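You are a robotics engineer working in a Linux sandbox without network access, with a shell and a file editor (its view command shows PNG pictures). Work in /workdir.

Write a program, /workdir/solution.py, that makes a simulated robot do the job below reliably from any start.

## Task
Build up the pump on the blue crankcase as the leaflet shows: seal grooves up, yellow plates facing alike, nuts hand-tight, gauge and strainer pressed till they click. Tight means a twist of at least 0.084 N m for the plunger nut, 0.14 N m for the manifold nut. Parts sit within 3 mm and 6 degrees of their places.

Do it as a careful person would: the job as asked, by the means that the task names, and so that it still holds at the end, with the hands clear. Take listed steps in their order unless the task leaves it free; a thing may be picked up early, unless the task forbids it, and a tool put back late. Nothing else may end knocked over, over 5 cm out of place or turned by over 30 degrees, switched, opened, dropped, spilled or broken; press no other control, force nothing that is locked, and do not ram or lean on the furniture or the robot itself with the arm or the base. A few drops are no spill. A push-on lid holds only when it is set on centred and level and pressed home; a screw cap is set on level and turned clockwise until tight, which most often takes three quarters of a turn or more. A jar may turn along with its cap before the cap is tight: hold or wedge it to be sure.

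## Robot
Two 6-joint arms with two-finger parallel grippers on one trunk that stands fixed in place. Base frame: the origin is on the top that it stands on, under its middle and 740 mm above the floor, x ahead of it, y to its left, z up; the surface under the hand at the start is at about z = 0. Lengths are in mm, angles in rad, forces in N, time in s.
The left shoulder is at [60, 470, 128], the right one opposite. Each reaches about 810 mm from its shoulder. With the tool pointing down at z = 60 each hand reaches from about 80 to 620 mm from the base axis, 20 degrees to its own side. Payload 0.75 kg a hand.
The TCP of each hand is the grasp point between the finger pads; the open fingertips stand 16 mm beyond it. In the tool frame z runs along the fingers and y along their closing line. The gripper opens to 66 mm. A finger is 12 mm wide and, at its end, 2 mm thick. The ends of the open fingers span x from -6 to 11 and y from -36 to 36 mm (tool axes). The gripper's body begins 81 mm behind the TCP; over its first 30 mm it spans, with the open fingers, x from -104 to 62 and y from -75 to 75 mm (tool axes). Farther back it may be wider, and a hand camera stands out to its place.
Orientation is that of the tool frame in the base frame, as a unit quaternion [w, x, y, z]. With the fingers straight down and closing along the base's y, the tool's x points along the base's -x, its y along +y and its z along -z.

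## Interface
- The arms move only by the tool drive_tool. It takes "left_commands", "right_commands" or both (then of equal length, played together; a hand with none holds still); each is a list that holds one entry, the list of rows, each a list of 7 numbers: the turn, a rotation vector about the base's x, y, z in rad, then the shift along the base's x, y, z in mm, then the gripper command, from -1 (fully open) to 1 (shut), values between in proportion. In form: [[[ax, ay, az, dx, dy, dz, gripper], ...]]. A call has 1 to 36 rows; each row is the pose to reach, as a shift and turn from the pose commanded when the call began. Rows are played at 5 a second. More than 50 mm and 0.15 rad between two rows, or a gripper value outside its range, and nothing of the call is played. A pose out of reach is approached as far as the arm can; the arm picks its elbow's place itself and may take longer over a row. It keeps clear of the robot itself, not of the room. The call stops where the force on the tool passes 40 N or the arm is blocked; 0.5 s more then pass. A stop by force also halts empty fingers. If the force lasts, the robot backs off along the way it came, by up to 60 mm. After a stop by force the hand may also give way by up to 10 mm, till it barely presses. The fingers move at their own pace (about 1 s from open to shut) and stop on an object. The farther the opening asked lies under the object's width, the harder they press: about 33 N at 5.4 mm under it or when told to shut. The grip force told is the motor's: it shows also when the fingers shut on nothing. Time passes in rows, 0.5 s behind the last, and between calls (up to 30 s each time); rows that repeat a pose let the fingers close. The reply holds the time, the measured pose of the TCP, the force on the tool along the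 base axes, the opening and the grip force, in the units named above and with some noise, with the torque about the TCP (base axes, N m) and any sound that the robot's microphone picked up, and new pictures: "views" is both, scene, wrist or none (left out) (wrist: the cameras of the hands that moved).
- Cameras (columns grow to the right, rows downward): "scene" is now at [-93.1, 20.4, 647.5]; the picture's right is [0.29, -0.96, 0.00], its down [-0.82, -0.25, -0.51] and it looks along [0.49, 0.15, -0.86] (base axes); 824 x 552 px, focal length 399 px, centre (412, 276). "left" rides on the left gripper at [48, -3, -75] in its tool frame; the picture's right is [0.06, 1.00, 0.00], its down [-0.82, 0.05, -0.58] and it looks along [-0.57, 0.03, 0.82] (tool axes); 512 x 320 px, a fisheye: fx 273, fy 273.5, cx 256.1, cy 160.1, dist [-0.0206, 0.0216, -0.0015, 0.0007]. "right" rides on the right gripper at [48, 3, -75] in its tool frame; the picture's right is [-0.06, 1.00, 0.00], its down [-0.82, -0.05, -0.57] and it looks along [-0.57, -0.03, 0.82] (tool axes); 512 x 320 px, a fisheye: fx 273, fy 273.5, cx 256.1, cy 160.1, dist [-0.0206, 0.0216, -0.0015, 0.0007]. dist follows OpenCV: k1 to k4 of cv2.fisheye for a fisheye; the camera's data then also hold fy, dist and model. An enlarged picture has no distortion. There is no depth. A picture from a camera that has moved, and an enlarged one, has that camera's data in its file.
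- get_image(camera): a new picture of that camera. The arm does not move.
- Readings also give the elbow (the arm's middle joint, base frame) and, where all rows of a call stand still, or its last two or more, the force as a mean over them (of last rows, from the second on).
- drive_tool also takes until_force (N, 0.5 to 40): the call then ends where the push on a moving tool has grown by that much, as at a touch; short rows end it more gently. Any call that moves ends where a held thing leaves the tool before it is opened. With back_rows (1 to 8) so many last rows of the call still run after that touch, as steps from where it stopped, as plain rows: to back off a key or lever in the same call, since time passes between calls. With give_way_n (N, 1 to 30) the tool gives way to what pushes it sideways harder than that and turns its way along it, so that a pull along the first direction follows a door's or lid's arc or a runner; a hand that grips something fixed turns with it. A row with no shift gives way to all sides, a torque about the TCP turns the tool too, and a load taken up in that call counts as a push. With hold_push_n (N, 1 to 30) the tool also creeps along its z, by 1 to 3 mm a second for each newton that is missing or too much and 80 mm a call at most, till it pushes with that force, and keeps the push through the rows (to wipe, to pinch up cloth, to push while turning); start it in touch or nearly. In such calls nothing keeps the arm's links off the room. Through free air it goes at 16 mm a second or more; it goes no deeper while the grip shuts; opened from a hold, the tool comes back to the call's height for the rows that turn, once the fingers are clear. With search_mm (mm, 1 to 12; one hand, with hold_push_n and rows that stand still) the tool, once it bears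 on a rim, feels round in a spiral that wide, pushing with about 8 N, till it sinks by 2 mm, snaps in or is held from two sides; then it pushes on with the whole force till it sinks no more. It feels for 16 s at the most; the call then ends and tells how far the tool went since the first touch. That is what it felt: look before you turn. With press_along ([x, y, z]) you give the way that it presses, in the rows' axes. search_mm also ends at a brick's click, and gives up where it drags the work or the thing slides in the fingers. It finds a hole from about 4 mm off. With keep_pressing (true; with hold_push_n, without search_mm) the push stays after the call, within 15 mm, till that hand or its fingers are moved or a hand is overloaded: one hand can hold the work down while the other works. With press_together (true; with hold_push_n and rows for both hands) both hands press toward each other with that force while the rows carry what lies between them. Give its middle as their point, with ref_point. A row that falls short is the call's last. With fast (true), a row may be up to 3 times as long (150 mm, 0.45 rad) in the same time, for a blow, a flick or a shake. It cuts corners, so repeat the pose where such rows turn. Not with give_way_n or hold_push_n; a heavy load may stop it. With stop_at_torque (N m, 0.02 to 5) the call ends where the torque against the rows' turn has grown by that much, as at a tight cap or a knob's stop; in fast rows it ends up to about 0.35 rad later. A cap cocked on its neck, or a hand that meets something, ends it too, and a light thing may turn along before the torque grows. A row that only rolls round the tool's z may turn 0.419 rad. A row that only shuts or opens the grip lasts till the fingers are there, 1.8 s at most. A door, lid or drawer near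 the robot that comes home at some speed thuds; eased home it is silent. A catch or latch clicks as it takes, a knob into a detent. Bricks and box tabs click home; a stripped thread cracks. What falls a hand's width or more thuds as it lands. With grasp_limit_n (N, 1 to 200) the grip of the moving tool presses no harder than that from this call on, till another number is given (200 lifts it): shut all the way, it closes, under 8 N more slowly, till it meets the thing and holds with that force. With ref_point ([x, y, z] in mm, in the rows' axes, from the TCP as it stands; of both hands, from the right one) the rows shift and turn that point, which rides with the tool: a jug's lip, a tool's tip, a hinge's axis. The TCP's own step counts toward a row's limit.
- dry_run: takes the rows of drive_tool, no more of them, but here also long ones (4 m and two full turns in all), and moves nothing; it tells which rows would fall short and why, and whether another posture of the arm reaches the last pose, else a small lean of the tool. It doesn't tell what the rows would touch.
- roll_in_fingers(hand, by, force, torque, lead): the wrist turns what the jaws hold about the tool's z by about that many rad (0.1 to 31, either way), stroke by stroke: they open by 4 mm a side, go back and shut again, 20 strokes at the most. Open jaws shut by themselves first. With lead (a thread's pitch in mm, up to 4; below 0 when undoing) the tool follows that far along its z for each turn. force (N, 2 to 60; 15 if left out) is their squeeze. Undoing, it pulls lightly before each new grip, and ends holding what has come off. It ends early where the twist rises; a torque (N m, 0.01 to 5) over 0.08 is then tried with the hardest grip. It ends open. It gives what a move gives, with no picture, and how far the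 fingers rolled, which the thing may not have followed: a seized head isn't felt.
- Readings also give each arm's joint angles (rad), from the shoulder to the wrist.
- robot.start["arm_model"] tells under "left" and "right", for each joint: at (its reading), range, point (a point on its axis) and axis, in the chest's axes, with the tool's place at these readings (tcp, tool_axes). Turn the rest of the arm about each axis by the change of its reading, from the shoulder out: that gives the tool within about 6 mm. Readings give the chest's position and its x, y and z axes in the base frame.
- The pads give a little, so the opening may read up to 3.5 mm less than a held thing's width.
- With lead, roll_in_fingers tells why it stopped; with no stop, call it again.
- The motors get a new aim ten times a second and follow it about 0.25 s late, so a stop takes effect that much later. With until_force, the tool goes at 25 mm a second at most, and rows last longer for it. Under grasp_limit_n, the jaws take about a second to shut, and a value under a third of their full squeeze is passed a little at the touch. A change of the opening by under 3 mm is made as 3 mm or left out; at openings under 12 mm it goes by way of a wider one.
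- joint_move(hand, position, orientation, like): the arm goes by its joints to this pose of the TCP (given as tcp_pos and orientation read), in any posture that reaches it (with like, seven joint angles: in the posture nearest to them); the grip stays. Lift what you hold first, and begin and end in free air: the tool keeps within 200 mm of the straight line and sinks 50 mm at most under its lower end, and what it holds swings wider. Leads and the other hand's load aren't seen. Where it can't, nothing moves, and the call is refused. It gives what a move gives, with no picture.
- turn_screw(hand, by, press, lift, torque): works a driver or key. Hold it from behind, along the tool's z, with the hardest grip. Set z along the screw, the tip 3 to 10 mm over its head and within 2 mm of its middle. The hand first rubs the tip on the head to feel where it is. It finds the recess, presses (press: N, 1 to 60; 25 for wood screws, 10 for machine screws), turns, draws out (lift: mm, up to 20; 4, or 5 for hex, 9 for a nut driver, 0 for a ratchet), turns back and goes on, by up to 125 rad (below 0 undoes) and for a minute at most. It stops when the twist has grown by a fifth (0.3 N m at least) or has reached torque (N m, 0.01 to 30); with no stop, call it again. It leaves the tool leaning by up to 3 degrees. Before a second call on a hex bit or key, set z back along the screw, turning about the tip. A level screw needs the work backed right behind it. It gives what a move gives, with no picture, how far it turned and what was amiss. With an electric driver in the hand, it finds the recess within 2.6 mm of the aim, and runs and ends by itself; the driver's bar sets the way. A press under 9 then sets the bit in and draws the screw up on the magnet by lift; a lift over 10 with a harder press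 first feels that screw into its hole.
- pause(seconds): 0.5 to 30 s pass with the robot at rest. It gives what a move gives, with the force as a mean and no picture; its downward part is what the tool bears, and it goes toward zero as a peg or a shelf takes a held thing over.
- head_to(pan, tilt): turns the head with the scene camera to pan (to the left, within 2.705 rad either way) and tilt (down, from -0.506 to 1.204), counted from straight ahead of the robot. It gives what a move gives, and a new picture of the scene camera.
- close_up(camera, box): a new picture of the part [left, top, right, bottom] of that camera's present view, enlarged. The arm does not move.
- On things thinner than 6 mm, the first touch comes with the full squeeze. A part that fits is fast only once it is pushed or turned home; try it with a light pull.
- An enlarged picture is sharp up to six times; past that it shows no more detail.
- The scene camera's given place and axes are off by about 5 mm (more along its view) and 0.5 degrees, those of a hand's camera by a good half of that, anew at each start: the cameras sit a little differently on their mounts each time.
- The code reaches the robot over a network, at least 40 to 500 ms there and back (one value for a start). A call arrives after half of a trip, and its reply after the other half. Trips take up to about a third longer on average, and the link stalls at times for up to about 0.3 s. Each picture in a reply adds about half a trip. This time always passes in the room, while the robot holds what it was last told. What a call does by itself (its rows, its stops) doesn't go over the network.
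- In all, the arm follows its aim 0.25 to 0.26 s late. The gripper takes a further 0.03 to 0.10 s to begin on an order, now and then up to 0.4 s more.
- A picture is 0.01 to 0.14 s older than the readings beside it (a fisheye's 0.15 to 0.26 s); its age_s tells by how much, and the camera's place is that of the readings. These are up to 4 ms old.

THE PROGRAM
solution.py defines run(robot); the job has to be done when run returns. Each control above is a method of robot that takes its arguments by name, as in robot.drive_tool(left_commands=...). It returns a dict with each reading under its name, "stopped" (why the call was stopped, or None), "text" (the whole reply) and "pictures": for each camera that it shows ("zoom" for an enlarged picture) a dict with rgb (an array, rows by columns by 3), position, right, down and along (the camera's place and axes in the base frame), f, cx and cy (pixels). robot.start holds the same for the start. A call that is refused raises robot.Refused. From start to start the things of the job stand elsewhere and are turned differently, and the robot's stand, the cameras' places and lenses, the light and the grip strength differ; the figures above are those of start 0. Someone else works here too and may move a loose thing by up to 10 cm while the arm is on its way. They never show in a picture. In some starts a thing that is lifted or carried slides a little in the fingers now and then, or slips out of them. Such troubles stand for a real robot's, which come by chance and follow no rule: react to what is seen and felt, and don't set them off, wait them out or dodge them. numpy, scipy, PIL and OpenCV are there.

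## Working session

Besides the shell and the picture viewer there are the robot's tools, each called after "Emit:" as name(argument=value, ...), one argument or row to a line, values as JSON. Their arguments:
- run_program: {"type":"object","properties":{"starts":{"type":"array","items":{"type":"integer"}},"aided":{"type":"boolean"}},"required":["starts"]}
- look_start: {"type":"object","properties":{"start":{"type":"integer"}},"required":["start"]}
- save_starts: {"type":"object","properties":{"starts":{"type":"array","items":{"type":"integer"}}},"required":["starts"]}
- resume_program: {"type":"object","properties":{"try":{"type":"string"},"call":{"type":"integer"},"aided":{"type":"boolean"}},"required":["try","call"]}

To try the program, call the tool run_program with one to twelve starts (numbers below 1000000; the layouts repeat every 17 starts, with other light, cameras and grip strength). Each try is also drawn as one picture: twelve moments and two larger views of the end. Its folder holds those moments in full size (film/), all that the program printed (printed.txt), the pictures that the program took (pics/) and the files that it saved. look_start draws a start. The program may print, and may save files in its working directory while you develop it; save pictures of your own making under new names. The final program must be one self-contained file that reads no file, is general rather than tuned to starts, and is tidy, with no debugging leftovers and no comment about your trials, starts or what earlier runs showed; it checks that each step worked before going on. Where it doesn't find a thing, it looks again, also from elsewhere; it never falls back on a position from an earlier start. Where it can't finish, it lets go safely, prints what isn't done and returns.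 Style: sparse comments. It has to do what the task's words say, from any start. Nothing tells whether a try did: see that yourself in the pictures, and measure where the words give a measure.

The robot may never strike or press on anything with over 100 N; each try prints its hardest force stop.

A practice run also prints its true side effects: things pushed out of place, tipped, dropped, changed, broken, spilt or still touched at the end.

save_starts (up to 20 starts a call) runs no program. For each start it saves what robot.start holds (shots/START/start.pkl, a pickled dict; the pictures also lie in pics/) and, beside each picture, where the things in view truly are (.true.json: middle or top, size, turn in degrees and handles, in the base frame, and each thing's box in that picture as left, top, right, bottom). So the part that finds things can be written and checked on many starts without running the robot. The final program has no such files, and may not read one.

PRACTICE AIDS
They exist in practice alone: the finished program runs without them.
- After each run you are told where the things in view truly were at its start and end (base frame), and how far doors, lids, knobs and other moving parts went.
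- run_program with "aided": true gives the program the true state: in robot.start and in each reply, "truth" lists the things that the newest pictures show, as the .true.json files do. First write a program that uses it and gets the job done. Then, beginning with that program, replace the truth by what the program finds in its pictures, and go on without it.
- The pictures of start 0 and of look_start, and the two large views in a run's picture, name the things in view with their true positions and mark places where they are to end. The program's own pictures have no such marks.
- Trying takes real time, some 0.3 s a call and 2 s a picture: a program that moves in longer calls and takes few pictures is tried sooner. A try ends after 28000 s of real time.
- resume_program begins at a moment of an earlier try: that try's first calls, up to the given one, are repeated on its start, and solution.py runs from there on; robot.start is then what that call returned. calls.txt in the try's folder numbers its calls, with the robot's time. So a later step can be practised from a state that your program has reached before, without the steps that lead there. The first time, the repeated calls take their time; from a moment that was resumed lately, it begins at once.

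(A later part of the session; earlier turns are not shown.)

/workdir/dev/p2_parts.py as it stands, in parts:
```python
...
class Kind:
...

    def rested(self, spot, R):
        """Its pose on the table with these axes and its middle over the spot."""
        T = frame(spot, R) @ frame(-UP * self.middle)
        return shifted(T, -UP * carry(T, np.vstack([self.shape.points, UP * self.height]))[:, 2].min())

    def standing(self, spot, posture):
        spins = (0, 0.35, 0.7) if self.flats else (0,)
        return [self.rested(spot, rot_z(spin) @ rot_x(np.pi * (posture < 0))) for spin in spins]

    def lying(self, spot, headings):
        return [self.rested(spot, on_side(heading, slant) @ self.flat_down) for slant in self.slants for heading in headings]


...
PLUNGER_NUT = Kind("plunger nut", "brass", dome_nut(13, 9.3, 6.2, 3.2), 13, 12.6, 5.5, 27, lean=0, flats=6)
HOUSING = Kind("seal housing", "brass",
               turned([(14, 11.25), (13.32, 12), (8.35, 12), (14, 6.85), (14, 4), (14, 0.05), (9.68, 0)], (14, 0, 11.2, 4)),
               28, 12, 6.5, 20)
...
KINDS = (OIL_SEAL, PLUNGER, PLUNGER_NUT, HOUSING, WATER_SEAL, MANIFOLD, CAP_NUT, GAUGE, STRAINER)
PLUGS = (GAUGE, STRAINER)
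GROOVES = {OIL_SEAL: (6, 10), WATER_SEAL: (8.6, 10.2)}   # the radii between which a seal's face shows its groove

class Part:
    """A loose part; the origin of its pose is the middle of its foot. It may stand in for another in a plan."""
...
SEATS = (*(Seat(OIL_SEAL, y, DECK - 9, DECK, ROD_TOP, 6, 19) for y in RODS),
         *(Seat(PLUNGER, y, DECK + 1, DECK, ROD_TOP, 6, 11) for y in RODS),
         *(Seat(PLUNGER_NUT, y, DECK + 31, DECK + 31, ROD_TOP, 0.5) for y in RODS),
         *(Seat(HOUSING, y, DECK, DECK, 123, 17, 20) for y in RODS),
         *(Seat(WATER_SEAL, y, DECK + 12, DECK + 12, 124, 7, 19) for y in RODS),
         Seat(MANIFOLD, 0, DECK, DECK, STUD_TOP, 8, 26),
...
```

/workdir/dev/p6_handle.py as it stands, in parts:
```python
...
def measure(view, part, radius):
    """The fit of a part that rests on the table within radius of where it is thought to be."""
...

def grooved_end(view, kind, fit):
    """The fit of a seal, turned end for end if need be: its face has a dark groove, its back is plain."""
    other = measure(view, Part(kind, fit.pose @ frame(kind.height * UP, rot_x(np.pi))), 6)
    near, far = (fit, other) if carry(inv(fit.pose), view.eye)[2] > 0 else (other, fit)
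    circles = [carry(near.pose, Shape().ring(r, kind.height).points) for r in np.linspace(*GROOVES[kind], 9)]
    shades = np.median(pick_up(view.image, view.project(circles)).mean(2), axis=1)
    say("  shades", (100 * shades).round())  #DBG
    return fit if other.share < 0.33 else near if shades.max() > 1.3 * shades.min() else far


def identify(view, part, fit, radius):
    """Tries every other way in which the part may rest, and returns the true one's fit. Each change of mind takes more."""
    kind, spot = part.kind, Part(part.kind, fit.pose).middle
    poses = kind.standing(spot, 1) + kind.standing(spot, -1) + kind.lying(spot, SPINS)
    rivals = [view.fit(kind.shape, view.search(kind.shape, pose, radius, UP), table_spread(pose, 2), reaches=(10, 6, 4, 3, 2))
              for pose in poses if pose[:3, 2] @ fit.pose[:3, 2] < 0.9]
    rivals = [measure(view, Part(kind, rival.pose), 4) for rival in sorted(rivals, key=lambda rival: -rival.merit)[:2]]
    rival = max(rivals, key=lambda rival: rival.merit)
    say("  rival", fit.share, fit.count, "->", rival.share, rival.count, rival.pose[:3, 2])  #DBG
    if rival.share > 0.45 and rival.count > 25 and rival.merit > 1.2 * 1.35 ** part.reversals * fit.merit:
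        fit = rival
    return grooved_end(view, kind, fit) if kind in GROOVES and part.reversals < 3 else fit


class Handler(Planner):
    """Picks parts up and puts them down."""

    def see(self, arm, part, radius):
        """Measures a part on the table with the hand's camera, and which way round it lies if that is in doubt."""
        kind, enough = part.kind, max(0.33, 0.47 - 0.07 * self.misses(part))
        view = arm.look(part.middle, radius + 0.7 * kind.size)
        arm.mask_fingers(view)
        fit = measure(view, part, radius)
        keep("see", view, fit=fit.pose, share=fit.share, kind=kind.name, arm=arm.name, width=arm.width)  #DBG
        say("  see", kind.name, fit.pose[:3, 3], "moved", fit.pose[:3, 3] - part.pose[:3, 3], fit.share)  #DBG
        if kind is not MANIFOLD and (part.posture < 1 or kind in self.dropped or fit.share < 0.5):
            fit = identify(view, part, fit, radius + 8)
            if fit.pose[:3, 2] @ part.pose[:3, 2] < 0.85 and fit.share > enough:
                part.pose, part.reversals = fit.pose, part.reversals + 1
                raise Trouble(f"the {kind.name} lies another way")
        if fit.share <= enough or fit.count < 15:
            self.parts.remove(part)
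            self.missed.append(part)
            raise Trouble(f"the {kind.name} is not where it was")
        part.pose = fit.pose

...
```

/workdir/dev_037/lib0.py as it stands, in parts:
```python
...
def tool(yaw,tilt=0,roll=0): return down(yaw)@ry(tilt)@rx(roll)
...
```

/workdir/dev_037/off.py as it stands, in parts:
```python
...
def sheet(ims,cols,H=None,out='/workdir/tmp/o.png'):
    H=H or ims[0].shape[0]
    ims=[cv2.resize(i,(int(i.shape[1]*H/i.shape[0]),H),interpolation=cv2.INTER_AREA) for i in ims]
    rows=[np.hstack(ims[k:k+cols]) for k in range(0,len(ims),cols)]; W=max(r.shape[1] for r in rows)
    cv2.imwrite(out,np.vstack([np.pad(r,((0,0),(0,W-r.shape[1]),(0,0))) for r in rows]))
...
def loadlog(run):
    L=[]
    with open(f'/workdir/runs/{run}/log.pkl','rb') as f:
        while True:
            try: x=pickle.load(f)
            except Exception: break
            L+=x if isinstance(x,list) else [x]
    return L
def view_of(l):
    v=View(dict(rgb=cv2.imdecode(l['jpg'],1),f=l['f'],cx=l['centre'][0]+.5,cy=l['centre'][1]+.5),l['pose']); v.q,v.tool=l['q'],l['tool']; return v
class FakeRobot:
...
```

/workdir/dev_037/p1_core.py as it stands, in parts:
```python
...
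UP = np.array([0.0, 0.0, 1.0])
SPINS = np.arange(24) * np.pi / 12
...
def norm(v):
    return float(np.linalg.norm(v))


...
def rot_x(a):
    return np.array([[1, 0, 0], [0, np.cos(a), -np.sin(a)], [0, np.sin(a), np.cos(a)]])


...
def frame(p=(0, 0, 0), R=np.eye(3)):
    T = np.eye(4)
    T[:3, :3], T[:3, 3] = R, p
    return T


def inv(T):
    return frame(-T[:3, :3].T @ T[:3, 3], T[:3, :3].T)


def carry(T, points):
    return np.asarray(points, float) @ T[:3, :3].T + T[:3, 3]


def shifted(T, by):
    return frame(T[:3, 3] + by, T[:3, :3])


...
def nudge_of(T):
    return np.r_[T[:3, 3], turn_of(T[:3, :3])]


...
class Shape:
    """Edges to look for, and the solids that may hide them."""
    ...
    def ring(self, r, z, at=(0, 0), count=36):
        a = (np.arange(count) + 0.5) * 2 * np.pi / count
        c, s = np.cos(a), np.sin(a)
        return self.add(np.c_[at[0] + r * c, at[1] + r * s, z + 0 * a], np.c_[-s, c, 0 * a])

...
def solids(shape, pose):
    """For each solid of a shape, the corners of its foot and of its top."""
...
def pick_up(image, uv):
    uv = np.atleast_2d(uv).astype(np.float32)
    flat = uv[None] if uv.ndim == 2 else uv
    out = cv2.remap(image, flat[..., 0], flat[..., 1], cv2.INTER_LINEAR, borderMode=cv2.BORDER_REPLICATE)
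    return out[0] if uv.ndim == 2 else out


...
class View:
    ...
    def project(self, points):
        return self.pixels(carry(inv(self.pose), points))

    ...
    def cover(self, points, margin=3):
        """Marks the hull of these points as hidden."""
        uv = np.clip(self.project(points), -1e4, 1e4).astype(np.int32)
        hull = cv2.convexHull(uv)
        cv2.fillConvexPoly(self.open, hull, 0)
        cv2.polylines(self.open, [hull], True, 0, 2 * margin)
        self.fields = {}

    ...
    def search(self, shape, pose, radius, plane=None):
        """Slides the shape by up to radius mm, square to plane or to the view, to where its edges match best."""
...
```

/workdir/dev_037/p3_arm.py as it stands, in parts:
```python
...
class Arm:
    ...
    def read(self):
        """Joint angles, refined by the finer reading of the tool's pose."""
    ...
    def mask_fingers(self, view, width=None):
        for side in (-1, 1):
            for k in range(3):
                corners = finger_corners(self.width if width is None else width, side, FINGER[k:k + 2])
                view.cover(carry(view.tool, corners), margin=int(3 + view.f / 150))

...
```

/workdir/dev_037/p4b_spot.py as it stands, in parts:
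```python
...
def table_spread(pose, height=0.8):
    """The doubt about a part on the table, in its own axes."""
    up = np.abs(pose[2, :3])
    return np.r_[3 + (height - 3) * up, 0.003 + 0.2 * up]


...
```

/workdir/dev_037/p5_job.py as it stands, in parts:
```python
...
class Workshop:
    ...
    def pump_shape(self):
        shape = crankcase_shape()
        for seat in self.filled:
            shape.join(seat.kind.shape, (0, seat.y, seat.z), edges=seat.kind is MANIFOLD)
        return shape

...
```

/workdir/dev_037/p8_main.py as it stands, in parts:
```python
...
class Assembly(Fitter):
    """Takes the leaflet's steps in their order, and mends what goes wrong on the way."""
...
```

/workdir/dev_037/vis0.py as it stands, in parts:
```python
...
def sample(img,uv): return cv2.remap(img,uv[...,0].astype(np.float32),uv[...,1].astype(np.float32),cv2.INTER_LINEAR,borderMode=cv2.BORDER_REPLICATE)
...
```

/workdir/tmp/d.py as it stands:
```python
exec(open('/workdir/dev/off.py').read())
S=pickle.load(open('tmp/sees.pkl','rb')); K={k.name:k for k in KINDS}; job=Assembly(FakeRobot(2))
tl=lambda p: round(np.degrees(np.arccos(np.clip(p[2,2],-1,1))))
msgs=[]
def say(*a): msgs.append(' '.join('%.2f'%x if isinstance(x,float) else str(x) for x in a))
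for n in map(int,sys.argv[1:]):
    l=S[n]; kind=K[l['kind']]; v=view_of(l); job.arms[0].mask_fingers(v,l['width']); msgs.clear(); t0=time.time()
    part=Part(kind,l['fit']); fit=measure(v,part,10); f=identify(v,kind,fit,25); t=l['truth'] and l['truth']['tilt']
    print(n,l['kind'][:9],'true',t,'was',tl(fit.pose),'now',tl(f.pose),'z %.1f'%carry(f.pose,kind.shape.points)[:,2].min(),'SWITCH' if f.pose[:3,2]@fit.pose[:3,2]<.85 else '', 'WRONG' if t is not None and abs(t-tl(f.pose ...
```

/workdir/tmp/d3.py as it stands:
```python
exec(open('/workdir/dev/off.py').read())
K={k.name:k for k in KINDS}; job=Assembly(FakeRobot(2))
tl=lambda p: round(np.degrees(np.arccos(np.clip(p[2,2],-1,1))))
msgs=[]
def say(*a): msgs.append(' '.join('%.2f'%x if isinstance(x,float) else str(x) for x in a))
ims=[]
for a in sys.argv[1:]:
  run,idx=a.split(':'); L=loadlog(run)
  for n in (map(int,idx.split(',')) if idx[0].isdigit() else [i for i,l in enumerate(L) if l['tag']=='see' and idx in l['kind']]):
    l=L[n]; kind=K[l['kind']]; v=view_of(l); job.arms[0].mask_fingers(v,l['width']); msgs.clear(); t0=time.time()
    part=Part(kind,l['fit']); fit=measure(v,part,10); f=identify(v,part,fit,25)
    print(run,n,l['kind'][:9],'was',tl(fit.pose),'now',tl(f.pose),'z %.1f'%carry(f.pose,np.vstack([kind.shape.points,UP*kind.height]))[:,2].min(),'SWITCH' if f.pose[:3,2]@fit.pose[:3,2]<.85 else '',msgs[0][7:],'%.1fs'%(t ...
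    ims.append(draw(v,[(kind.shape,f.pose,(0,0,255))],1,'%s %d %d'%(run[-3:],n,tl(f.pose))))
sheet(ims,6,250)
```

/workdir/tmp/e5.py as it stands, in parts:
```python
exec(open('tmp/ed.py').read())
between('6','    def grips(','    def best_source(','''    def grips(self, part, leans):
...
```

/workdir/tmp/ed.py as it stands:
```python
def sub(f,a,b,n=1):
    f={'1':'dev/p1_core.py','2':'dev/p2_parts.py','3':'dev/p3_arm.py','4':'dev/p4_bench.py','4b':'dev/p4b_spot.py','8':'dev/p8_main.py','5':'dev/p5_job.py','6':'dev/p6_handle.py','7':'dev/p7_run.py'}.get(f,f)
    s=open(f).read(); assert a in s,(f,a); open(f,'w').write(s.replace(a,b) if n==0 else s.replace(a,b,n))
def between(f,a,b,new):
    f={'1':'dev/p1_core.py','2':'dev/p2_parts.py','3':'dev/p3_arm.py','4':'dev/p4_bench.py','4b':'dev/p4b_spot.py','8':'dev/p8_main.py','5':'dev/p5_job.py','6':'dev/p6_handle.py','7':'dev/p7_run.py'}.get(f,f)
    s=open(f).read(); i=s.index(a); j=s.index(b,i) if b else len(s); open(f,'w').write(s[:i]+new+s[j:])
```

View /workdir/tmp/o.png

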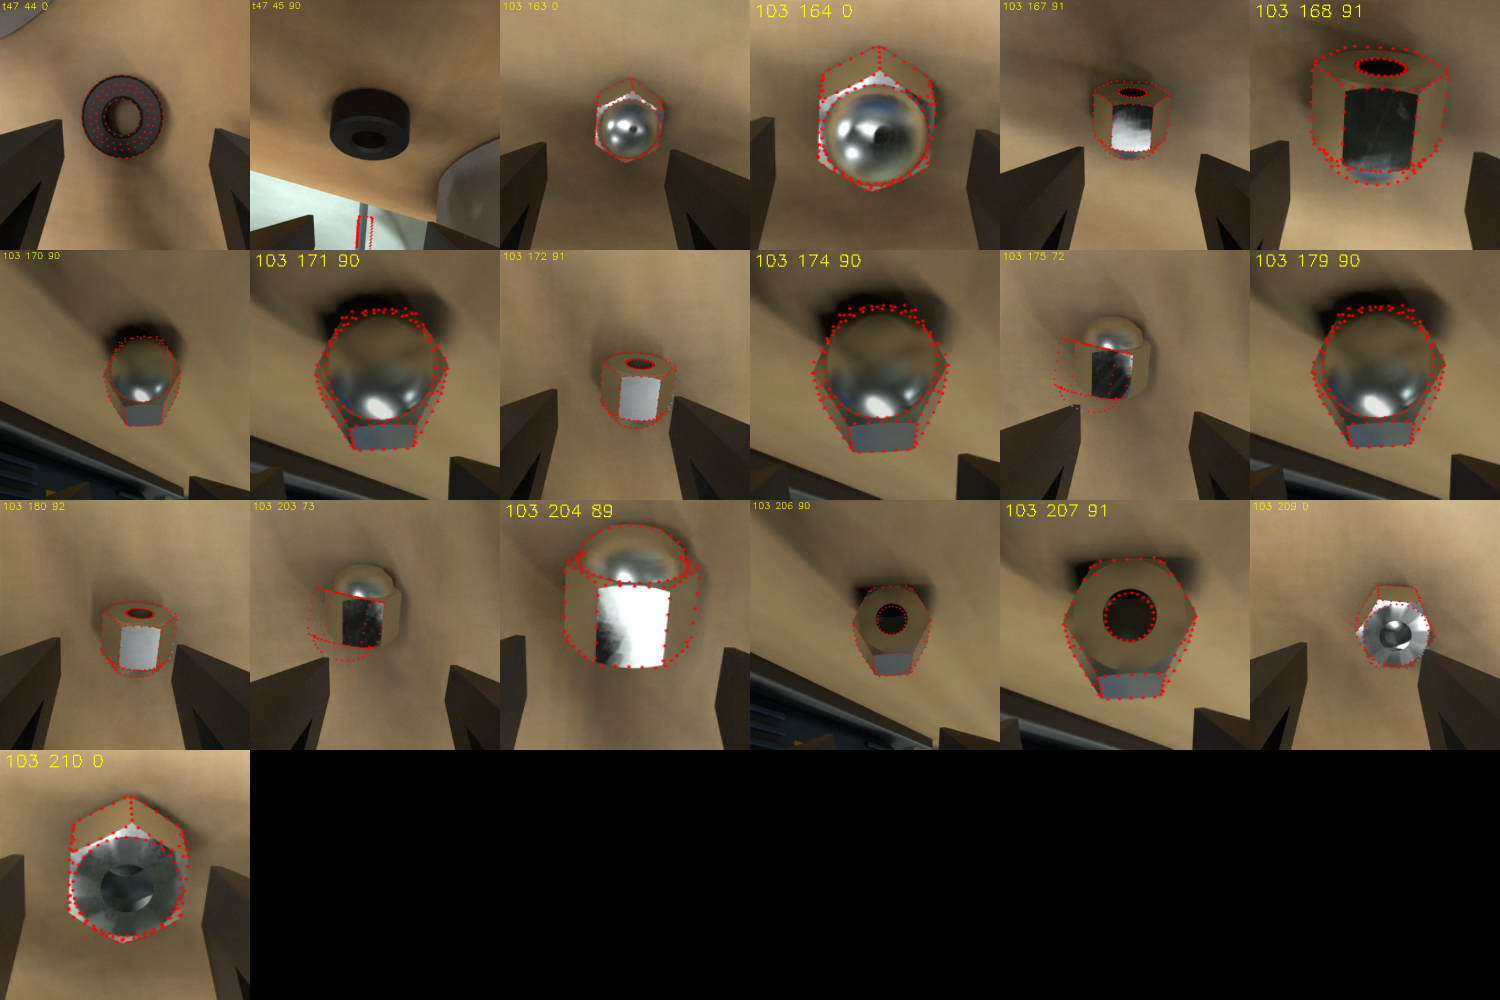

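```bash
cd /workdir && python - <<'E'
exec(open('tmp/ed.py').read())
sub('2','''    def rested(self, spot, R):''','''    def afloat(self, pose):
        return carry(pose, np.vstack([self.shape.points, UP * self.height]))[:, 2].min()

    def rested(self, spot, R):''')
sub('2','''        return shifted(T, -UP * carry(T, np.vstack([self.shape.points, UP * self.height]))[:, 2].min())''',
'''        return shifted(T, -UP * self.afloat(T))''')
sub('2','OIL_SEAL: (6, 10)','OIL_SEAL: (6.6, 10)')
between('6','def identify','class Handler','''def identify(view, part, fit, radius):
    """Tries every other way in which the part may rest, and returns the true one's fit. Each change of mind takes more."""
    kind, spot = part.kind, Part(part.kind, fit.pose).middle

    def worth(fit):
        return fit.merit / (1 + (kind.afloat(fit.pose) / 4.5) ** 2)

    poses = kind.standing(spot, 1) + kind.standing(spot, -1) + kind.lying(spot, SPINS)
    poses = [view.search(kind.shape, pose, radius if fit.share < 0.5 else 0.35 * kind.size, UP)
             for pose in poses if pose[:3, 2] @ fit.pose[:3, 2] < 0.9]
    rivals = sorted((view.fit(kind.shape, pose, table_spread(pose, 2), reaches=(10, 6, 4, 3, 2)) for pose in poses), key=worth)
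    rival = max((measure(view, Part(kind, rival.pose), 4) for rival in rivals[-2:]), key=worth)
    say("  rival", fit.share, fit.count, worth(fit), "->", rival.share, rival.count, worth(rival), rival.pose[:3, 2])  #DBG
    if rival.share > 0.45 and rival.count > 25 and worth(rival) > 1.2 * 1.35 ** part.reversals * worth(fit):
        fit = rival
    return grooved_end(view, kind, fit) if kind in GROOVES and part.reversals < 3 else fit


''')
E
sed -i 's/msgs\[0\]\[7:\],/" ".join(m[7:] for m in msgs),/' tmp/d3.py tmp/d.py; sed -i 's/identify(v,kind,fit,25)/identify(v,part,fit,25)/' tmp/d.py
(OMP_NUM_THREADS=1 python tmp/d3.py 036_start47:44,45 037_start103:163,164,167,168,170,171,172,174,175,179,180,203,204,206,207,209,210 > tmp/a.txt &
IDX=$(python - <<'E'
import pickle
S=pickle.load(open('/workdir/tmp/sees.pkl','rb'))
print(*[i for i,l in enumerate(S) if l['truth'] and l['truth']['tilt']>30])
E
); OMP_NUM_THREADS=1 python tmp/d.py $IDX > tmp/b.txt; wait); cat tmp/a.txt tmp/b.txt | cut -c1-200
```

```text
036_start47 44 oil seal was 0 now 180 z 0.2 SWITCH  0.46 47.36 4.60 -> 0.67 64.91 19.42 [ 0.  0. -1.] s [45. 45. 45. 45. 45. 46. 45. 46. 46.] 2.5s
036_start47 45 oil seal was 180 now 180 z -0.7   0.58 64.29 12.53 -> 0.41 57.63 3.84 [0. 0. 1.] s [33. 33. 33. 33. 33. 33. 33. 34. 34.] 2.7s
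037_start103 163 manifold  was 0 now 0 z 1.0   0.67 79.86 22.48 -> 0.50 64.24 2.87 [ 0.24 -0.97 -0.01] 4.0s
037_start103 164 manifold  was 0 now 0 z 0.5   0.74 85.28 33.51 -> 0.56 52.62 3.81 [-0.  0. -1.] 3.9s
037_start103 167 manifold  was 91 now 91 z 1.7   0.59 71.53 12.92 -> 0.35 33.58 1.35 [-0.95 -0.32  0.04] 3.9s
037_start103 168 manifold  was 91 now 91 z 0.9   0.53 64.12 9.37 -> 0.36 42.16 1.92 [ 0.31 -0.95  0.  ] 3.9s
037_start103 170 manifold  was 90 now 90 z 1.8   0.68 77.15 21.31 -> 0.58 58.63 10.22 [0.49 0.87 0.01] 4.0s
037_start103 171 manifold  was 90 now 90 z 1.7   0.64 75.71 17.16 -> 0.65 61.89 14.71 [ 0.49  0.87 -0.  ] 3.8s
037_start103 172 manifold  was 88 now 91 z 1.6 SWITCH  0.39 36.68 2.11 -> 0.54 63.12 8.80 [-0.49 -0.87 -0.01] 3.8s
037_start103 174 manifold  was 90 now 90 z 2.0   0.66 78.56 18.78 -> 0.59 58.76 10.78 [ 0.49  0.87 -0.  ] 3.8s
037_start103 175 manifold  was 72 now 88 z -0.1 SWITCH  0.46 56.50 3.85 -> 0.50 47.86 5.93 [-0.5  -0.87  0.03] 3.8s
037_start103 179 manifold  was 90 now 90 z 1.9   0.66 78.87 19.52 -> 0.65 61.28 13.80 [ 0.49  0.87 -0.  ] 3.7s
037_start103 180 manifold  was 110 now 92 z 2.5 SWITCH  0.38 45.06 0.48 -> 0.55 64.98 8.37 [-0.49 -0.87 -0.03] 3.9s
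037_start103 203 manifold  was 73 now 89 z -0.0 SWITCH  0.51 63.50 4.17 -> 0.50 48.01 6.00 [-0.5  -0.87  0.02] 3.8s
037_start103 204 manifold  was 72 now 89 z 0.9 SWITCH  0.39 47.55 1.55 -> 0.53 50.59 7.11 [-0.5  -0.87  0.02] 3.9s
037_start103 206 manifold  was 89 now 90 z 1.8 SWITCH  0.61 68.59 12.57 -> 0.71 72.08 22.52 [ 0.5   0.87 -0.  ] 3.7s
037_start103 207 manifold  was 89 now 91 z 1.8 SWITCH  0.65 77.50 18.25 -> 0.77 72.02 27.99 [ 0.5   0.87 -0.01] 3.7s
037_start103 209 manifold  was 0 now 180 z -0.2 SWITCH  0.57 63.63 3.80 -> 0.55 50.77 8.24 [-0. -0. -1.] 3.6s
037_start103 210 manifold  was 0 now 180 z 0.7 SWITCH  0.80 93.70 14.11 -> 0.65 64.11 17.50 [-0.  0. -1.] 2.5s
535 seal hous true 90 was 90 now 90 z -0.5    0.61 89.20 20.12 -> 0.42 68.02 4.31 [ 0.05  1.   -0.  ] 3.9s
536 seal hous true 90 was 90 now 90 z 0.1    0.64 85.37 22.56 -> 0.50 74.70 8.67 [0.02 1.   0.  ] 3.8s
537 seal hous true 90 was 90 now 90 z 0.5    0.86 140.02 89.24 -> 0.60 85.19 18.30 [ 0.25  0.97 -0.  ] 2.8s
538 seal hous true 90 was 90 now 90 z 0.7    0.84 133.95 78.23 -> 0.65 88.91 23.52 [ 0.25  0.97 -0.  ] 2.7s
608 seal hous true 180 was 0 now 0 z 0.5  WRONG  0.69 104.62 34.42 -> 0.85 101.95 33.59 [-0. -0. -1.] 2.2s
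609 seal hous true 180 was 0 now 0 z 0.2  WRONG  0.78 115.92 54.48 -> 0.87 103.53 40.12 [-0.  0. -1.] 2.3s
612 water sea true 180 was 0 now 180 z -1.1 SWITCH   0.52 74.83 10.12 -> 0.70 55.74 17.79 [ 0.  0. -1.] s [42. 42. 44. 44. 45. 46. 46. 46. 46.] 2.8s
613 water sea true 180 was 180 now 180 z 2.0    0.61 51.76 9.79 -> 0.59 86.07 16.87 [-0. -0.  1.] s [49. 52. 53. 54. 54. 55. 55. 55. 55.] 2.6s
614 water sea true 180 was 180 now 180 z 1.8    0.59 49.95 7.99 -> 0.63 92.39 20.61 [-0. -0.  1.] s [53. 54. 57. 58. 58. 58. 58. 58. 58.] 2.6s
615 water sea true 180 was 180 now 180 z 0.5    0.61 53.32 12.16 -> 0.59 85.43 16.61 [ 0. -0.  1.] s [54. 56. 57. 58. 58. 58. 58. 58. 58.] 2.5s
616 water sea true 180 was 180 now 180 z 2.0    0.68 57.96 15.32 -> 0.62 89.80 18.30 [0. 0. 1.] s [54. 56. 58. 60. 60. 60. 60. 59. 59.] 2.6s
617 water sea true 180 was 180 now 180 z 1.8    0.70 59.44 16.97 -> 0.68 99.18 27.59 [-0. -0.  1.] s [53. 55. 57. 58. 58. 58. 58. 58. 58.] 2.3s
618 water sea true 90 was 90 now 90 z 1.2    0.82 119.14 60.29 -> 0.69 56.89 14.83 [ 0.51 -0.86 -0.  ] s [36. 33. 30. 27. 25. 25. 25. 24. 25.] 4.4s
619 water sea true 90 was 90 now 90 z 1.0    0.80 116.66 56.46 -> 0.66 55.17 13.63 [ 0.49 -0.87 -0.  ] s [36. 33. 29. 25. 24. 24. 24. 24. 24.] 4.4s
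640 ceramic p true 90 was 90 now 90 z 0.4 SWITCH   0.69 65.59 21.42 -> 0.83 82.08 46.45 [0.36 0.93 0.  ] 1.4s
641 ceramic p true 90 was 90 now 90 z 0.5 SWITCH   0.73 65.35 24.83 -> 0.85 81.35 48.90 [0.36 0.93 0.  ] 1.3s
646 plunger n true 90 was 91 now 91 z 1.1    0.72 85.09 29.45 -> 0.61 74.82 15.63 [0.37 0.93 0.02] 3.8s
649 plunger n true 90 was 0 now 91 z 0.7 SWITCH   0.49 59.77 3.80 -> 0.60 76.34 16.23 [-0.69 -0.72 -0.01] 3.9s
650 plunger n true 90 was 0 now 94 z 0.7 SWITCH   0.40 48.74 0.36 -> 0.78 104.29 48.14 [-0.66 -0.75 -0.08] 3.9s
651 plunger n true 90 was 0 now 93 z 0.8 SWITCH   0.38 46.16 1.00 -> 0.72 96.97 35.59 [-0.69 -0.73 -0.06] 3.9s
652 plunger n true 90 was 0 now 94 z 0.6 SWITCH   0.43 52.02 0.70 -> 0.75 99.98 41.63 [-0.66 -0.75 -0.07] 3.8s
665 water sea true 72 was 0 now 0 z 1.2  WRONG  0.06 6.77 0.00 -> 0.27 23.40 0.47 [ 0.38  0.93 -0.  ] s [53. 53. 52. 52. 52. 52. 51. 51. 51.] 2.9s
699 water sea true 90 was 90 now 90 z 0.6 SWITCH   0.61 89.16 19.02 -> 0.61 50.34 11.48 [0.94 0.34 0.  ] s [34. 33. 31. 29. 29. 29. 29. 29. 29.] 4.3s
700 water sea true 90 was 90 now 90 z 0.1    0.78 113.24 52.79 -> 0.66 55.54 14.61 [-0.95 -0.3  -0.  ] s [32. 29. 24. 20. 18. 18. 18. 18. 18.] 4.3s
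701 water sea true 90 was 90 now 90 z 0.0    0.77 111.48 50.66 -> 0.74 60.98 23.57 [-0.96 -0.28 -0.  ] s [32. 28. 23. 18. 16. 17. 17. 17. 17.] 4.4s
732 water sea true 180 was 0 now 180 z -0.7 SWITCH   0.49 70.66 4.25 -> 0.65 48.22 13.00 [-0. -0. -1.] s [33. 33. 34. 37. 38. 38. 38. 38. 38.] 2.6s
766 water sea true 180 was 0 now 180 z 0.7 SWITCH   0.53 74.69 10.13 -> 0.79 64.46 30.55 [ 0.  0. -1.] s [36. 36. 37. 41. 44. 46. 46. 46. 46.] 2.5s
767 water sea true 180 was 180 now 180 z -1.8    0.67 55.57 14.09 -> 0.62 90.19 21.23 [0. 0. 1.] s [44. 44. 44. 45. 47. 49. 49. 49. 49.] 2.4s
768 water sea true 180 was 180 now 180 z -1.6    0.67 56.17 14.56 -> 0.67 97.74 29.15 [0. 0. 1.] s [41. 43. 44. 46. 47. 48. 49. 49. 49.] 2.5s
769 water sea true 90 was 90 now 90 z -0.6    0.80 117.32 59.97 -> 0.73 59.81 19.86 [-0.48  0.88 -0.  ] s [33. 31. 26. 22. 17. 15. 14. 15. 14.] 3.3s
770 water sea true 90 was 90 now 90 z -0.6    0.81 118.64 62.57 -> 0.76 61.99 23.32 [-0.52  0.85  0.  ] s [36. 33. 28. 23. 17. 14. 13. 13. 13.] 4.4s
794 ceramic p true 90 was 90 now 90 z 0.2    0.78 75.27 35.06 -> 0.65 61.31 16.12 [ 1.  0. -0.] 3.3s
795 ceramic p true 90 was 90 now 90 z 0.6    0.81 78.95 41.80 -> 0.68 63.57 18.70 [ 1.  0. -0.] 2.3s
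841 water sea true 180 was 0 now 180 z 0.0 SWITCH   0.57 82.03 13.34 -> 0.72 53.02 19.51 [ 0. -0. -1.] s [30. 30. 30. 33. 35. 34. 34. 34. 34.] 2.5s
842 water sea true 180 was 180 now 180 z 2.8    0.57 47.80 7.32 -> 0.63 92.63 19.17 [-0.  0.  1.] s [46. 49. 51. 52. 52. 51. 52. 52. 52.] 2.3s
843 water sea true 180 was 180 now 180 z 1.6    0.67 56.76 15.29 -> 0.62 91.18 20.25 [-0. -0.  1.] s [46. 48. 50. 51. 51. 51. 51. 51. 51.] 2.3s
869 ceramic p true 90 was 90 now 90 z -0.1 SWITCH   0.62 56.68 13.24 -> 0.73 71.59 27.90 [-0.08  1.    0.  ] 3.3s
870 ceramic p true 90 was 90 now 90 z -0.2 SWITCH   0.59 52.75 10.52 -> 0.69 65.72 21.69 [-0.08  1.    0.  ] 3.3s
```

```bash
cd /workdir && cat > tmp/d4.py <<'E'
exec(open('/workdir/dev/off.py').read())
S=pickle.load(open('tmp/sees.pkl','rb')); K={k.name:k for k in KINDS}; job=Assembly(FakeRobot(2))
up=[i for i,l in enumerate(S) if l['kind']=='seal housing' and l['truth'] and l['truth']['tilt']<10]
ims=[]
for n in [608,609,536,538]+up[1::18][:4]:
    l=S[n]; v=view_of(l); c=v.project(carry(l['fit'],(0,0,6))); s=v.f/norm(l['fit'][:3,3]-v.eye)*44
    im=cv2.resize(cv2.getRectSubPix(v.rgb[:,:,::-1].copy(),(int(s),int(s)),tuple(c)),(360,360),interpolation=cv2.INTER_CUBIC)
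    cv2.putText(im,'%d %s'%(n,l['truth']['tilt']),(3,20),0,.6,(0,255,255),1); ims.append(im)
sheet(ims,4)
E
python tmp/d4.py
```

```text
(no output)
```

View /workdir/tmp/o.png

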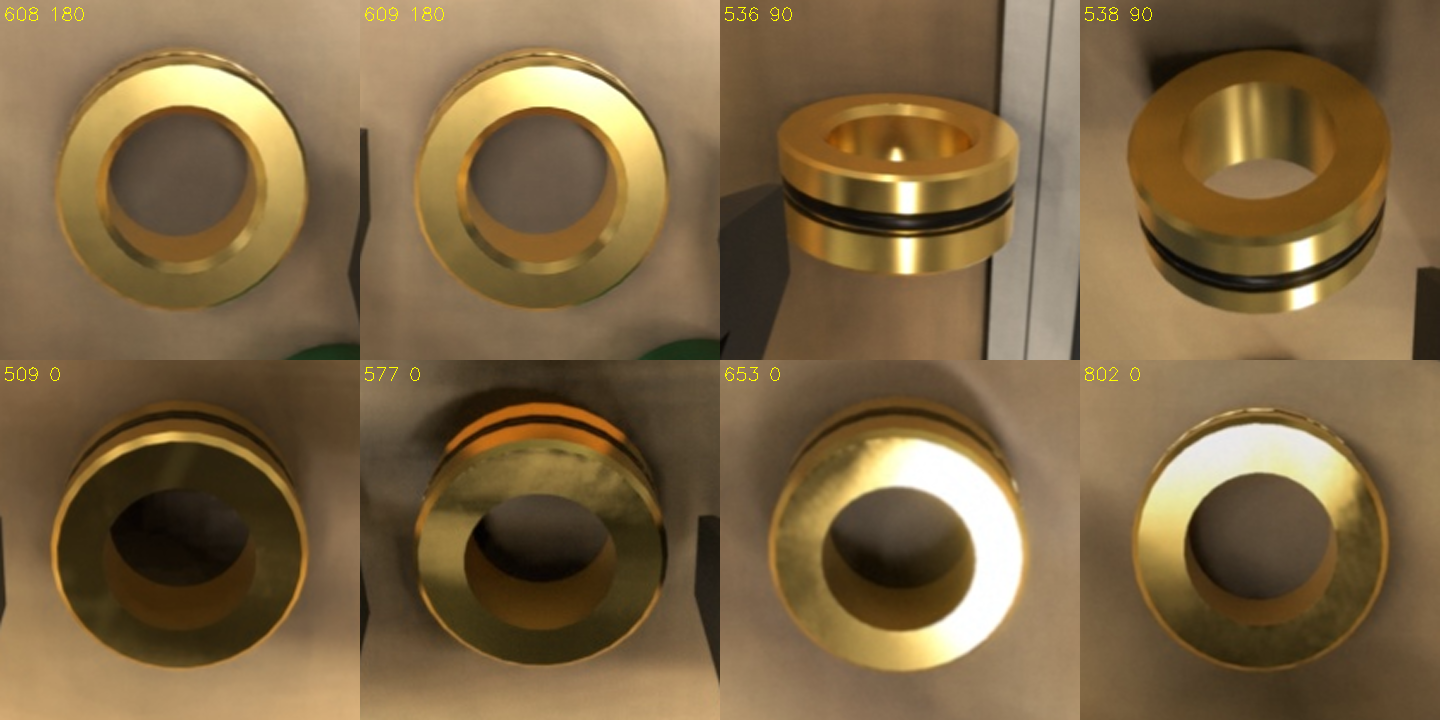

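```bash
cd /workdir && cat > tmp/d5.py <<'E'
exec(open('/workdir/dev/off.py').read())
S=pickle.load(open('tmp/sees.pkl','rb')); K={k.name:k for k in KINDS}; job=Assembly(FakeRobot(2))
up=[i for i,l in enumerate(S) if l['kind']=='seal housing' and l['truth'] and l['truth']['tilt']<10]
kind=HOUSING
for n in [608,609,535,536,537,538]+up[::2]:
    l=S[n]; view=view_of(l); job.arms[0].mask_fingers(view,l['width'])
    fit=measure(view,Part(kind,l['fit']),6)
    other = measure(view, Part(kind, fit.pose @ frame(kind.height * UP, rot_x(np.pi))), 6)
    near, far = (fit, other) if carry(inv(fit.pose), view.eye)[2] > 0 else (other, fit)
    out=[]
    for r in (8.35,9,9.3,9.5,9.7,10):
        f=view.fit(Shape().ring(r,12),near.pose,(.1,.1,.1,.001,.001,.001),reaches=(2,)); out.append(f.share)
    print(n,l['truth']['tilt'],'%.1f px/mm'%(view.f/norm(fit.pose[:3,3]-view.eye)),'near %.2f %d far %.2f %d'%(near.share,near.count,far.share,far.count),np.array(out))
E
OMP_NUM_THREADS=1 python tmp/d5.py
```

```text
608 180 4.8 px/mm near 0.69 104 far 0.85 101 [0.86 0.24 0.86 0.68 0.09 0.  ]
609 180 4.7 px/mm near 0.78 115 far 0.87 103 [0.9  0.03 0.89 0.89 0.14 0.  ]
535 90 5.2 px/mm near 0.41 66 far 0.61 89 [0.08 0.03 0.04 0.05 0.12 0.19]
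536 90 5.1 px/mm near 0.54 82 far 0.64 85 [0.36 0.04 0.04 0.04 0.04 0.05]
537 90 4.7 px/mm near 0.86 140 far 0.60 85 [0.74 0.   0.   0.   0.   0.  ]
538 90 4.8 px/mm near 0.84 133 far 0.65 88 [0.71 0.   0.   0.   0.   0.  ]
508 0 4.8 px/mm near 0.83 127 far 0.66 81 [0.67 0.01 0.05 0.08 0.05 0.04]
510 0 4.8 px/mm near 0.91 91 far 0.60 43 [1.   0.09 0.11 0.09 0.06 0.04]
533 0 4.9 px/mm near 0.81 128 far 0.64 83 [0.99 0.   0.   0.   0.   0.  ]
564 0 4.8 px/mm near 0.76 117 far 0.54 66 [0.65 0.05 0.02 0.02 0.02 0.03]
566 0 4.8 px/mm near 0.78 124 far 0.58 76 [0.92 0.06 0.05 0.02 0.07 0.06]
568 0 5.0 px/mm near 0.87 137 far 0.67 91 [1.   0.01 0.   0.   0.   0.  ]
570 0 4.8 px/mm near 0.81 126 far 0.62 77 [0.63 0.06 0.05 0.05 0.06 0.05]
572 0 4.8 px/mm near 0.78 124 far 0.58 77 [0.77 0.03 0.   0.   0.   0.  ]
574 0 4.8 px/mm near 0.74 111 far 0.50 60 [0.99 0.   0.01 0.03 0.05 0.08]
576 0 4.8 px/mm near 0.78 121 far 0.60 74 [0.78 0.01 0.02 0.03 0.04 0.01]
578 0 4.8 px/mm near 0.82 104 far 0.69 68 [1. 0. 0. 0. 0. 0.]
580 0 4.8 px/mm near 0.79 126 far 0.57 74 [0.77 0.02 0.   0.   0.01 0.01]
582 0 4.8 px/mm near 0.74 111 far 0.56 67 [0.97 0.08 0.08 0.02 0.02 0.01]
584 0 4.8 px/mm near 0.85 138 far 0.58 79 [0.8 0.  0.  0.  0.  0. ]
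586 0 4.9 px/mm near 0.86 132 far 0.65 78 [0.84 0.07 0.08 0.09 0.07 0.11]
588 0 4.7 px/mm near 0.72 108 far 0.54 63 [0.45 0.02 0.   0.03 0.03 0.01]
590 0 4.6 px/mm near 0.83 124 far 0.62 74 [0.88 0.07 0.13 0.19 0.17 0.1 ]
592 0 4.8 px/mm near 0.79 91 far 0.67 60 [0.97 0.   0.   0.   0.   0.  ]
607 0 4.8 px/mm near 0.85 131 far 0.71 88 [0.7 0.  0.  0.  0.  0. ]
654 0 4.8 px/mm near 0.85 133 far 0.66 81 [1.   0.08 0.04 0.07 0.04 0.06]
657 0 4.8 px/mm near 0.81 129 far 0.67 92 [1. 0. 0. 0. 0. 0.]
694 0 4.8 px/mm near 0.91 138 far 0.69 85 [0.76 0.01 0.01 0.01 0.01 0.  ]
696 0 4.8 px/mm near 0.90 137 far 0.72 86 [0.77 0.01 0.01 0.02 0.02 0.  ]
727 0 4.8 px/mm near 0.84 129 far 0.70 86 [0.61 0.03 0.01 0.01 0.06 0.08]
729 0 4.8 px/mm near 0.83 129 far 0.69 84 [0.64 0.   0.04 0.03 0.05 0.03]
761 0 4.8 px/mm near 0.91 145 far 0.70 95 [1. 0. 0. 0. 0. 0.]
763 0 4.8 px/mm near 0.83 122 far 0.61 70 [1.   0.01 0.   0.   0.   0.  ]
801 0 4.8 px/mm near 0.73 114 far 0.59 73 [0.62 0.   0.   0.   0.   0.  ]
803 0 4.7 px/mm near 0.85 126 far 0.67 78 [0.8  0.01 0.02 0.02 0.01 0.02]
836 0 4.8 px/mm near 0.86 133 far 0.61 75 [0.97 0.   0.   0.   0.   0.  ]
838 0 4.7 px/mm near 0.89 136 far 0.65 80 [0.91 0.   0.   0.   0.   0.02]
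876 0 4.7 px/mm near 0.86 132 far 0.69 85 [0.67 0.03 0.01 0.02 0.01 0.02]
878 0 4.8 px/mm near 0.87 135 far 0.70 86 [1.   0.03 0.05 0.05 0.02 0.03]
909 0 4.8 px/mm near 0.85 130 far 0.66 79 [0.91 0.01 0.01 0.02 0.01 0.01]
914 0 4.8 px/mm near 0.89 137 far 0.66 81 [1. 0. 0. 0. 0. 0.]
```

```bash
cd /workdir && python - <<'E'
exec(open('tmp/ed.py').read())
sub('2','(14, 0.05), (9.68, 0)]','(14, 0.05), (9.4, 0)]')
between('6','def grooved_end','def identify','''def right_end(view, kind, fit):
    """The fit of a ring, turned end for end if need be. A seal's face has a dark groove, a housing's foot a bevelled bore."""
    other = measure(view, Part(kind, fit.pose @ frame(kind.height * UP, rot_x(np.pi))), 6)
    near, far = (fit, other) if carry(inv(fit.pose), view.eye)[2] > 0 else (other, fit)
    if other.share < 0.33:
        return fit
    if kind is HOUSING:
        bevel = view.fit(Shape().ring(9.4, kind.height), near.pose, (0.1, 0.1, 0.1, 0.001, 0.001, 0.001), reaches=(2,))
        say("  bevel", bevel.share)  #DBG
        return far if bevel.share > 0.45 else fit
    circles = [carry(near.pose, Shape().ring(r, kind.height).points) for r in np.linspace(*GROOVES[kind], 9)]
    shades = np.median(pick_up(view.image, view.project(circles)).mean(2), axis=1)
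    say("  shades", (100 * shades).round())  #DBG
    return near if shades.max() > 1.3 * shades.min() else far


''')
sub('6','return grooved_end(view, kind, fit) if kind in GROOVES and part.reversals < 3 else fit','return right_end(view, kind, fit) if kind in (*GROOVES, HOUSING) and part.reversals < 3 else fit')
E
python - <<'E' > tmp/idx.txt
import pickle,random
S=pickle.load(open('/workdir/tmp/sees.pkl','rb')); random.seed(1)
out=[535,536,537,538,608,609]
for k,n in (('oil seal',22),('seal housing',12),('water seal',10),('plunger nut',14),('manifold nut',14),('ceramic plunger',8),('gauge',8),('strainer',8)):
    c=[i for i,l in enumerate(S) if l['kind']==k and (not l['truth'] or l['truth']['tilt']<10) and l['share']>.45]
    out+=random.sample(c,n)
print(*out[::2]); print(*out[1::2])
E
(OMP_NUM_THREADS=1 python tmp/d.py $(sed -n 1p tmp/idx.txt) > tmp/a.txt & OMP_NUM_THREADS=1 python tmp/d.py $(sed -n 2p tmp/idx.txt) > tmp/b.txt; wait); cat tmp/a.txt tmp/b.txt | sort -k2,3 -s | cut -c1-170 | awk '/SWITCH|WRONG|oil|seal hous true [19]/'; cat tmp/a.txt tmp/b.txt | wc -l
```

```text
93 oil seal true None was 0 now 0 z -0.2    0.85 109.18 67.57 -> 0.80 97.86 50.51 [-0. -0. -1.] s [43. 37. 53. 48. 56. 31. 29. 40. 42.] 2.2s
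863 oil seal true 0 was 0 now 0 z -1.4    0.85 109.42 60.63 -> 0.74 90.87 34.59 [ 0.  0. -1.] s [26. 26. 35. 31. 30. 22. 23. 28. 27.] 2.2s
749 oil seal true 0 was 0 now 0 z -0.6    0.65 82.88 22.17 -> 0.68 82.60 25.57 [-0.  0. -1.] s [24. 29. 35. 39. 40. 24. 24. 25. 24.] 2.6s
192 oil seal true None was 0 now 0 z -0.2    0.79 101.73 50.99 -> 0.76 94.02 41.97 [-0. -0. -1.] s [19. 21. 29. 39. 38. 20. 15. 20. 23.] 2.6s
414 oil seal true None was 0 now 0 z -0.3    0.67 85.49 25.37 -> 0.67 81.84 24.66 [-0. -0. -1.] s [34. 36. 41. 46. 44. 29. 30. 32. 33.] 2.4s
374 oil seal true None was 0 now 0 z -0.4    0.75 93.54 38.81 -> 0.82 97.32 53.20 [ 0. -0. -1.] s [32. 33. 35. 54. 40. 28. 28. 32. 33.] 2.1s
596 oil seal true 0 was 0 now 0 z -0.0    0.69 88.50 29.25 -> 0.60 73.21 15.72 [-0.  0. -1.] s [22. 26. 32. 35. 36. 21. 21. 21. 21.] 2.5s
788 oil seal true 0 was 0 now 180 z 0.8 SWITCH WRONG  0.91 16.40 11.76 -> 0.83 19.09 10.85 [ 0.  0. -1.] s [36. 36. 36. 36. 36. 36. 35. 35. 35.] 1.0s
88 oil seal true None was 0 now 0 z -0.4    0.89 113.34 80.01 -> 0.82 99.32 54.90 [-0.  0. -1.] s [44. 40. 55. 67. 63. 39. 30. 40. 44.] 1.5s
3 oil seal true None was 0 now 0 z -0.8    0.63 80.97 19.83 -> 0.60 73.84 15.78 [ 0.  0. -1.] s [18. 20. 29. 29. 32. 15. 16. 18. 18.] 2.4s
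372 oil seal true None was 0 now 0 z -1.3    0.84 108.43 59.20 -> 0.75 88.23 34.57 [ 0.  0. -1.] s [41. 38. 47. 33. 37. 32. 30. 38. 41.] 2.1s
496 oil seal true 0 was 0 now 0 z -0.5    0.82 105.47 56.92 -> 0.73 89.73 34.79 [ 0. -0. -1.] s [23. 24. 32. 46. 33. 20. 19. 23. 25.] 2.1s
790 oil seal true 0 was 0 now 0 z -1.2    0.93 118.48 90.11 -> 0.86 104.15 66.28 [-0.  0. -1.] s [43. 35. 46. 66. 58. 32. 29. 41. 44.] 1.5s
47 oil seal true None was 0 now 0 z -0.3    0.80 102.69 51.64 -> 0.73 89.74 34.85 [-0. -0. -1.] s [37. 31. 41. 55. 47. 28. 27. 36. 38.] 2.5s
91 oil seal true None was 0 now 0 z -0.2    0.72 91.57 33.43 -> 0.69 83.91 27.28 [-0.  0. -1.] s [32. 32. 41. 38. 49. 32. 30. 28. 28.] 2.5s
866 oil seal true 0 was 0 now 0 z -0.3    0.80 102.84 51.91 -> 0.69 80.42 23.99 [ 0.  0. -1.] s [22. 26. 23. 19. 25. 18. 19. 21. 21.] 2.5s
411 oil seal true None was 0 now 0 z 0.3    0.89 110.97 77.25 -> 0.81 95.94 51.13 [-0. -0. -1.] s [42. 35. 50. 56. 58. 33. 28. 38. 42.] 1.8s
333 oil seal true None was 0 now 0 z -1.4    0.85 109.69 61.45 -> 0.76 89.99 36.21 [ 0. -0. -1.] s [36. 34. 46. 34. 32. 31. 26. 32. 36.] 2.1s
152 oil seal true None was 0 now 0 z -0.6    0.89 113.36 77.53 -> 0.78 95.49 45.39 [-0.  0. -1.] s [43. 35. 51. 57. 59. 34. 30. 40. 44.] 2.2s
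413 oil seal true None was 0 now 0 z -0.5    0.83 106.72 60.94 -> 0.77 93.57 42.15 [-0.  0. -1.] s [31. 30. 37. 45. 42. 28. 26. 32. 34.] 2.1s
334 oil seal true None was 0 now 0 z -1.2    0.86 111.48 67.23 -> 0.72 83.92 29.24 [ 0. -0. -1.] s [37. 32. 44. 30. 29. 27. 26. 34. 37.] 2.0s
522 oil seal true 0 was 0 now 0 z -0.6    0.73 93.28 35.46 -> 0.64 77.73 20.04 [ 0.  0. -1.] s [33. 32. 43. 37. 42. 27. 26. 30. 31.] 2.4s
535 seal hous true 90 was 90 now 90 z 0.1    0.66 95.72 27.52 -> 0.41 67.08 3.87 [ 0.05  1.   -0.  ]  0.10 5.4s
537 seal hous true 90 was 90 now 90 z 0.5    0.86 140.02 89.24 -> 0.63 89.50 22.83 [ 0.25  0.97 -0.  ]  0.00 4.2s
608 seal hous true 180 was 0 now 180 z -0.2 SWITCH   0.69 104.62 34.42 -> 0.75 89.39 24.18 [-0. -0. -1.]  0.86 2.6s
536 seal hous true 90 was 90 now 90 z -0.0    0.70 92.10 32.00 -> 0.51 77.03 8.26 [ 0.05  1.   -0.  ]  0.04 5.2s
538 seal hous true 90 was 90 now 90 z 0.7    0.84 133.95 78.23 -> 0.68 92.02 28.10 [ 0.25  0.97 -0.  ]  0.00 4.2s
609 seal hous true 180 was 0 now 180 z -0.1 SWITCH   0.78 115.92 54.48 -> 0.78 91.52 42.20 [-0. -0. -1.]  0.89 2.7s
102
```

```bash
cd /workdir && python - <<'E'
exec(open('tmp/ed.py').read())
sub('6','''    if other.share < 0.33:
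        return fit''','''    if other.share < 0.33 or other.count < 25:
        return fit''')
sub('6','fit.count < 15:','fit.count < 20:')
E
cat > tmp/p1.py <<'E'
exec(open('/workdir/dev/off.py').read())
job=Assembly(FakeRobot(2)); K={k.name:k for k in KINDS}
for run in sys.argv[1:]:
    L=loadlog(run); pump=[l for l in L if l['tag']=='wide'][0]['pump']; held=None
    for i,l in enumerate(L):
        if l['tag']=='held': held=l
        if l['tag']!='pump' or held is None: continue
        v=view_of(l); job.filled=[SEATS[k] for k in l['filled']]; kind=K[held['kind']]
        for c in solids(kind.shape, v.tool@inv(held['tool'])@held['fit']): v.cover(c)
        job.arms[0].mask_fingers(v,l['width']); sh=job.pump_shape()
        old=nudge_of(inv(pump)@l['fit'])
        f=view_fit=v.fit(sh,pump,(2,2,2,.01,.01,.01),reaches=(10,6,4,3,2)); new=nudge_of(inv(pump)@f.pose)
        f0=v.fit(sh,l['fit'],(10,10,10,.1,.1,.1),reaches=(2,))
        at=(v.tool@inv(held['tool'])@held['fit'])[:3,3]*(1,1,0)+(0,0,120); loc=carry(inv(pump),at)
        a,b=carry(l['fit'],loc)-at,carry(f.pose,loc)-at
        print(run[-3:],i,held['kind'][:9].replace(' ','_'),'%.2f %d'%(f0.share,f0.count),*a.round(2),'%.2f %d'%(f.share,f.count),*b.round(2),flush=True)
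E
(OMP_NUM_THREADS=1 python tmp/p1.py 037_start10{0..5} > tmp/a.txt & OMP_NUM_THREADS=1 python tmp/p1.py 037_start10{6..9} 037_start11{0,1} > tmp/b.txt; wait); cat tmp/a.txt tmp/b.txt > tmp/c.txt; wc -l tmp/c.txt; awk '{d=sqrt(($6-$11)^2+($7-$12)^2); e=sqrt($6^2+$7^2); if(d>0.6||e>2.2||$10<62||$9<.8) print $0,d}' tmp/c.txt
```

```text
225 tmp/c.txt
100 136 pump_mani 0.95 57 -0.17 -0.04 -0.23 0.95 57 -0.18 -0.06 -0.26 0.0223607
100 174 gauge 0.79 58 0.3 -0.11 -0.32 0.77 56 0.3 -0.02 -0.32 0.09
101 129 pump_mani 0.97 81 1.49 0.8 -2.18 0.97 81 0.53 0.26 -0.4 1.10145
103 124 water_sea 0.98 60 -0.3 4.15 -0.07 0.98 62 -0.38 0.83 -0.18 3.32096
103 150 pump_mani 0.96 27 0.59 0.14 -0.13 0.97 27 0.5 0.23 0.53 0.127279
104 144 strainer 0.91 58 -0.95 -1.22 1.69 0.90 57 -0.87 -1.3 1.48 0.113137
106 154 strainer 0.87 48 1.26 -0.06 -2.21 0.93 50 0.2 -0.18 0.47 1.06677
107 156 gauge 0.82 53 -0.52 0.53 0.57 0.81 53 -0.51 0.24 0.24 0.290172
110 151 pump_mani 0.97 25 -0.83 -0.21 -1.23 0.92 23 -0.64 -0.45 -0.84 0.306105
```

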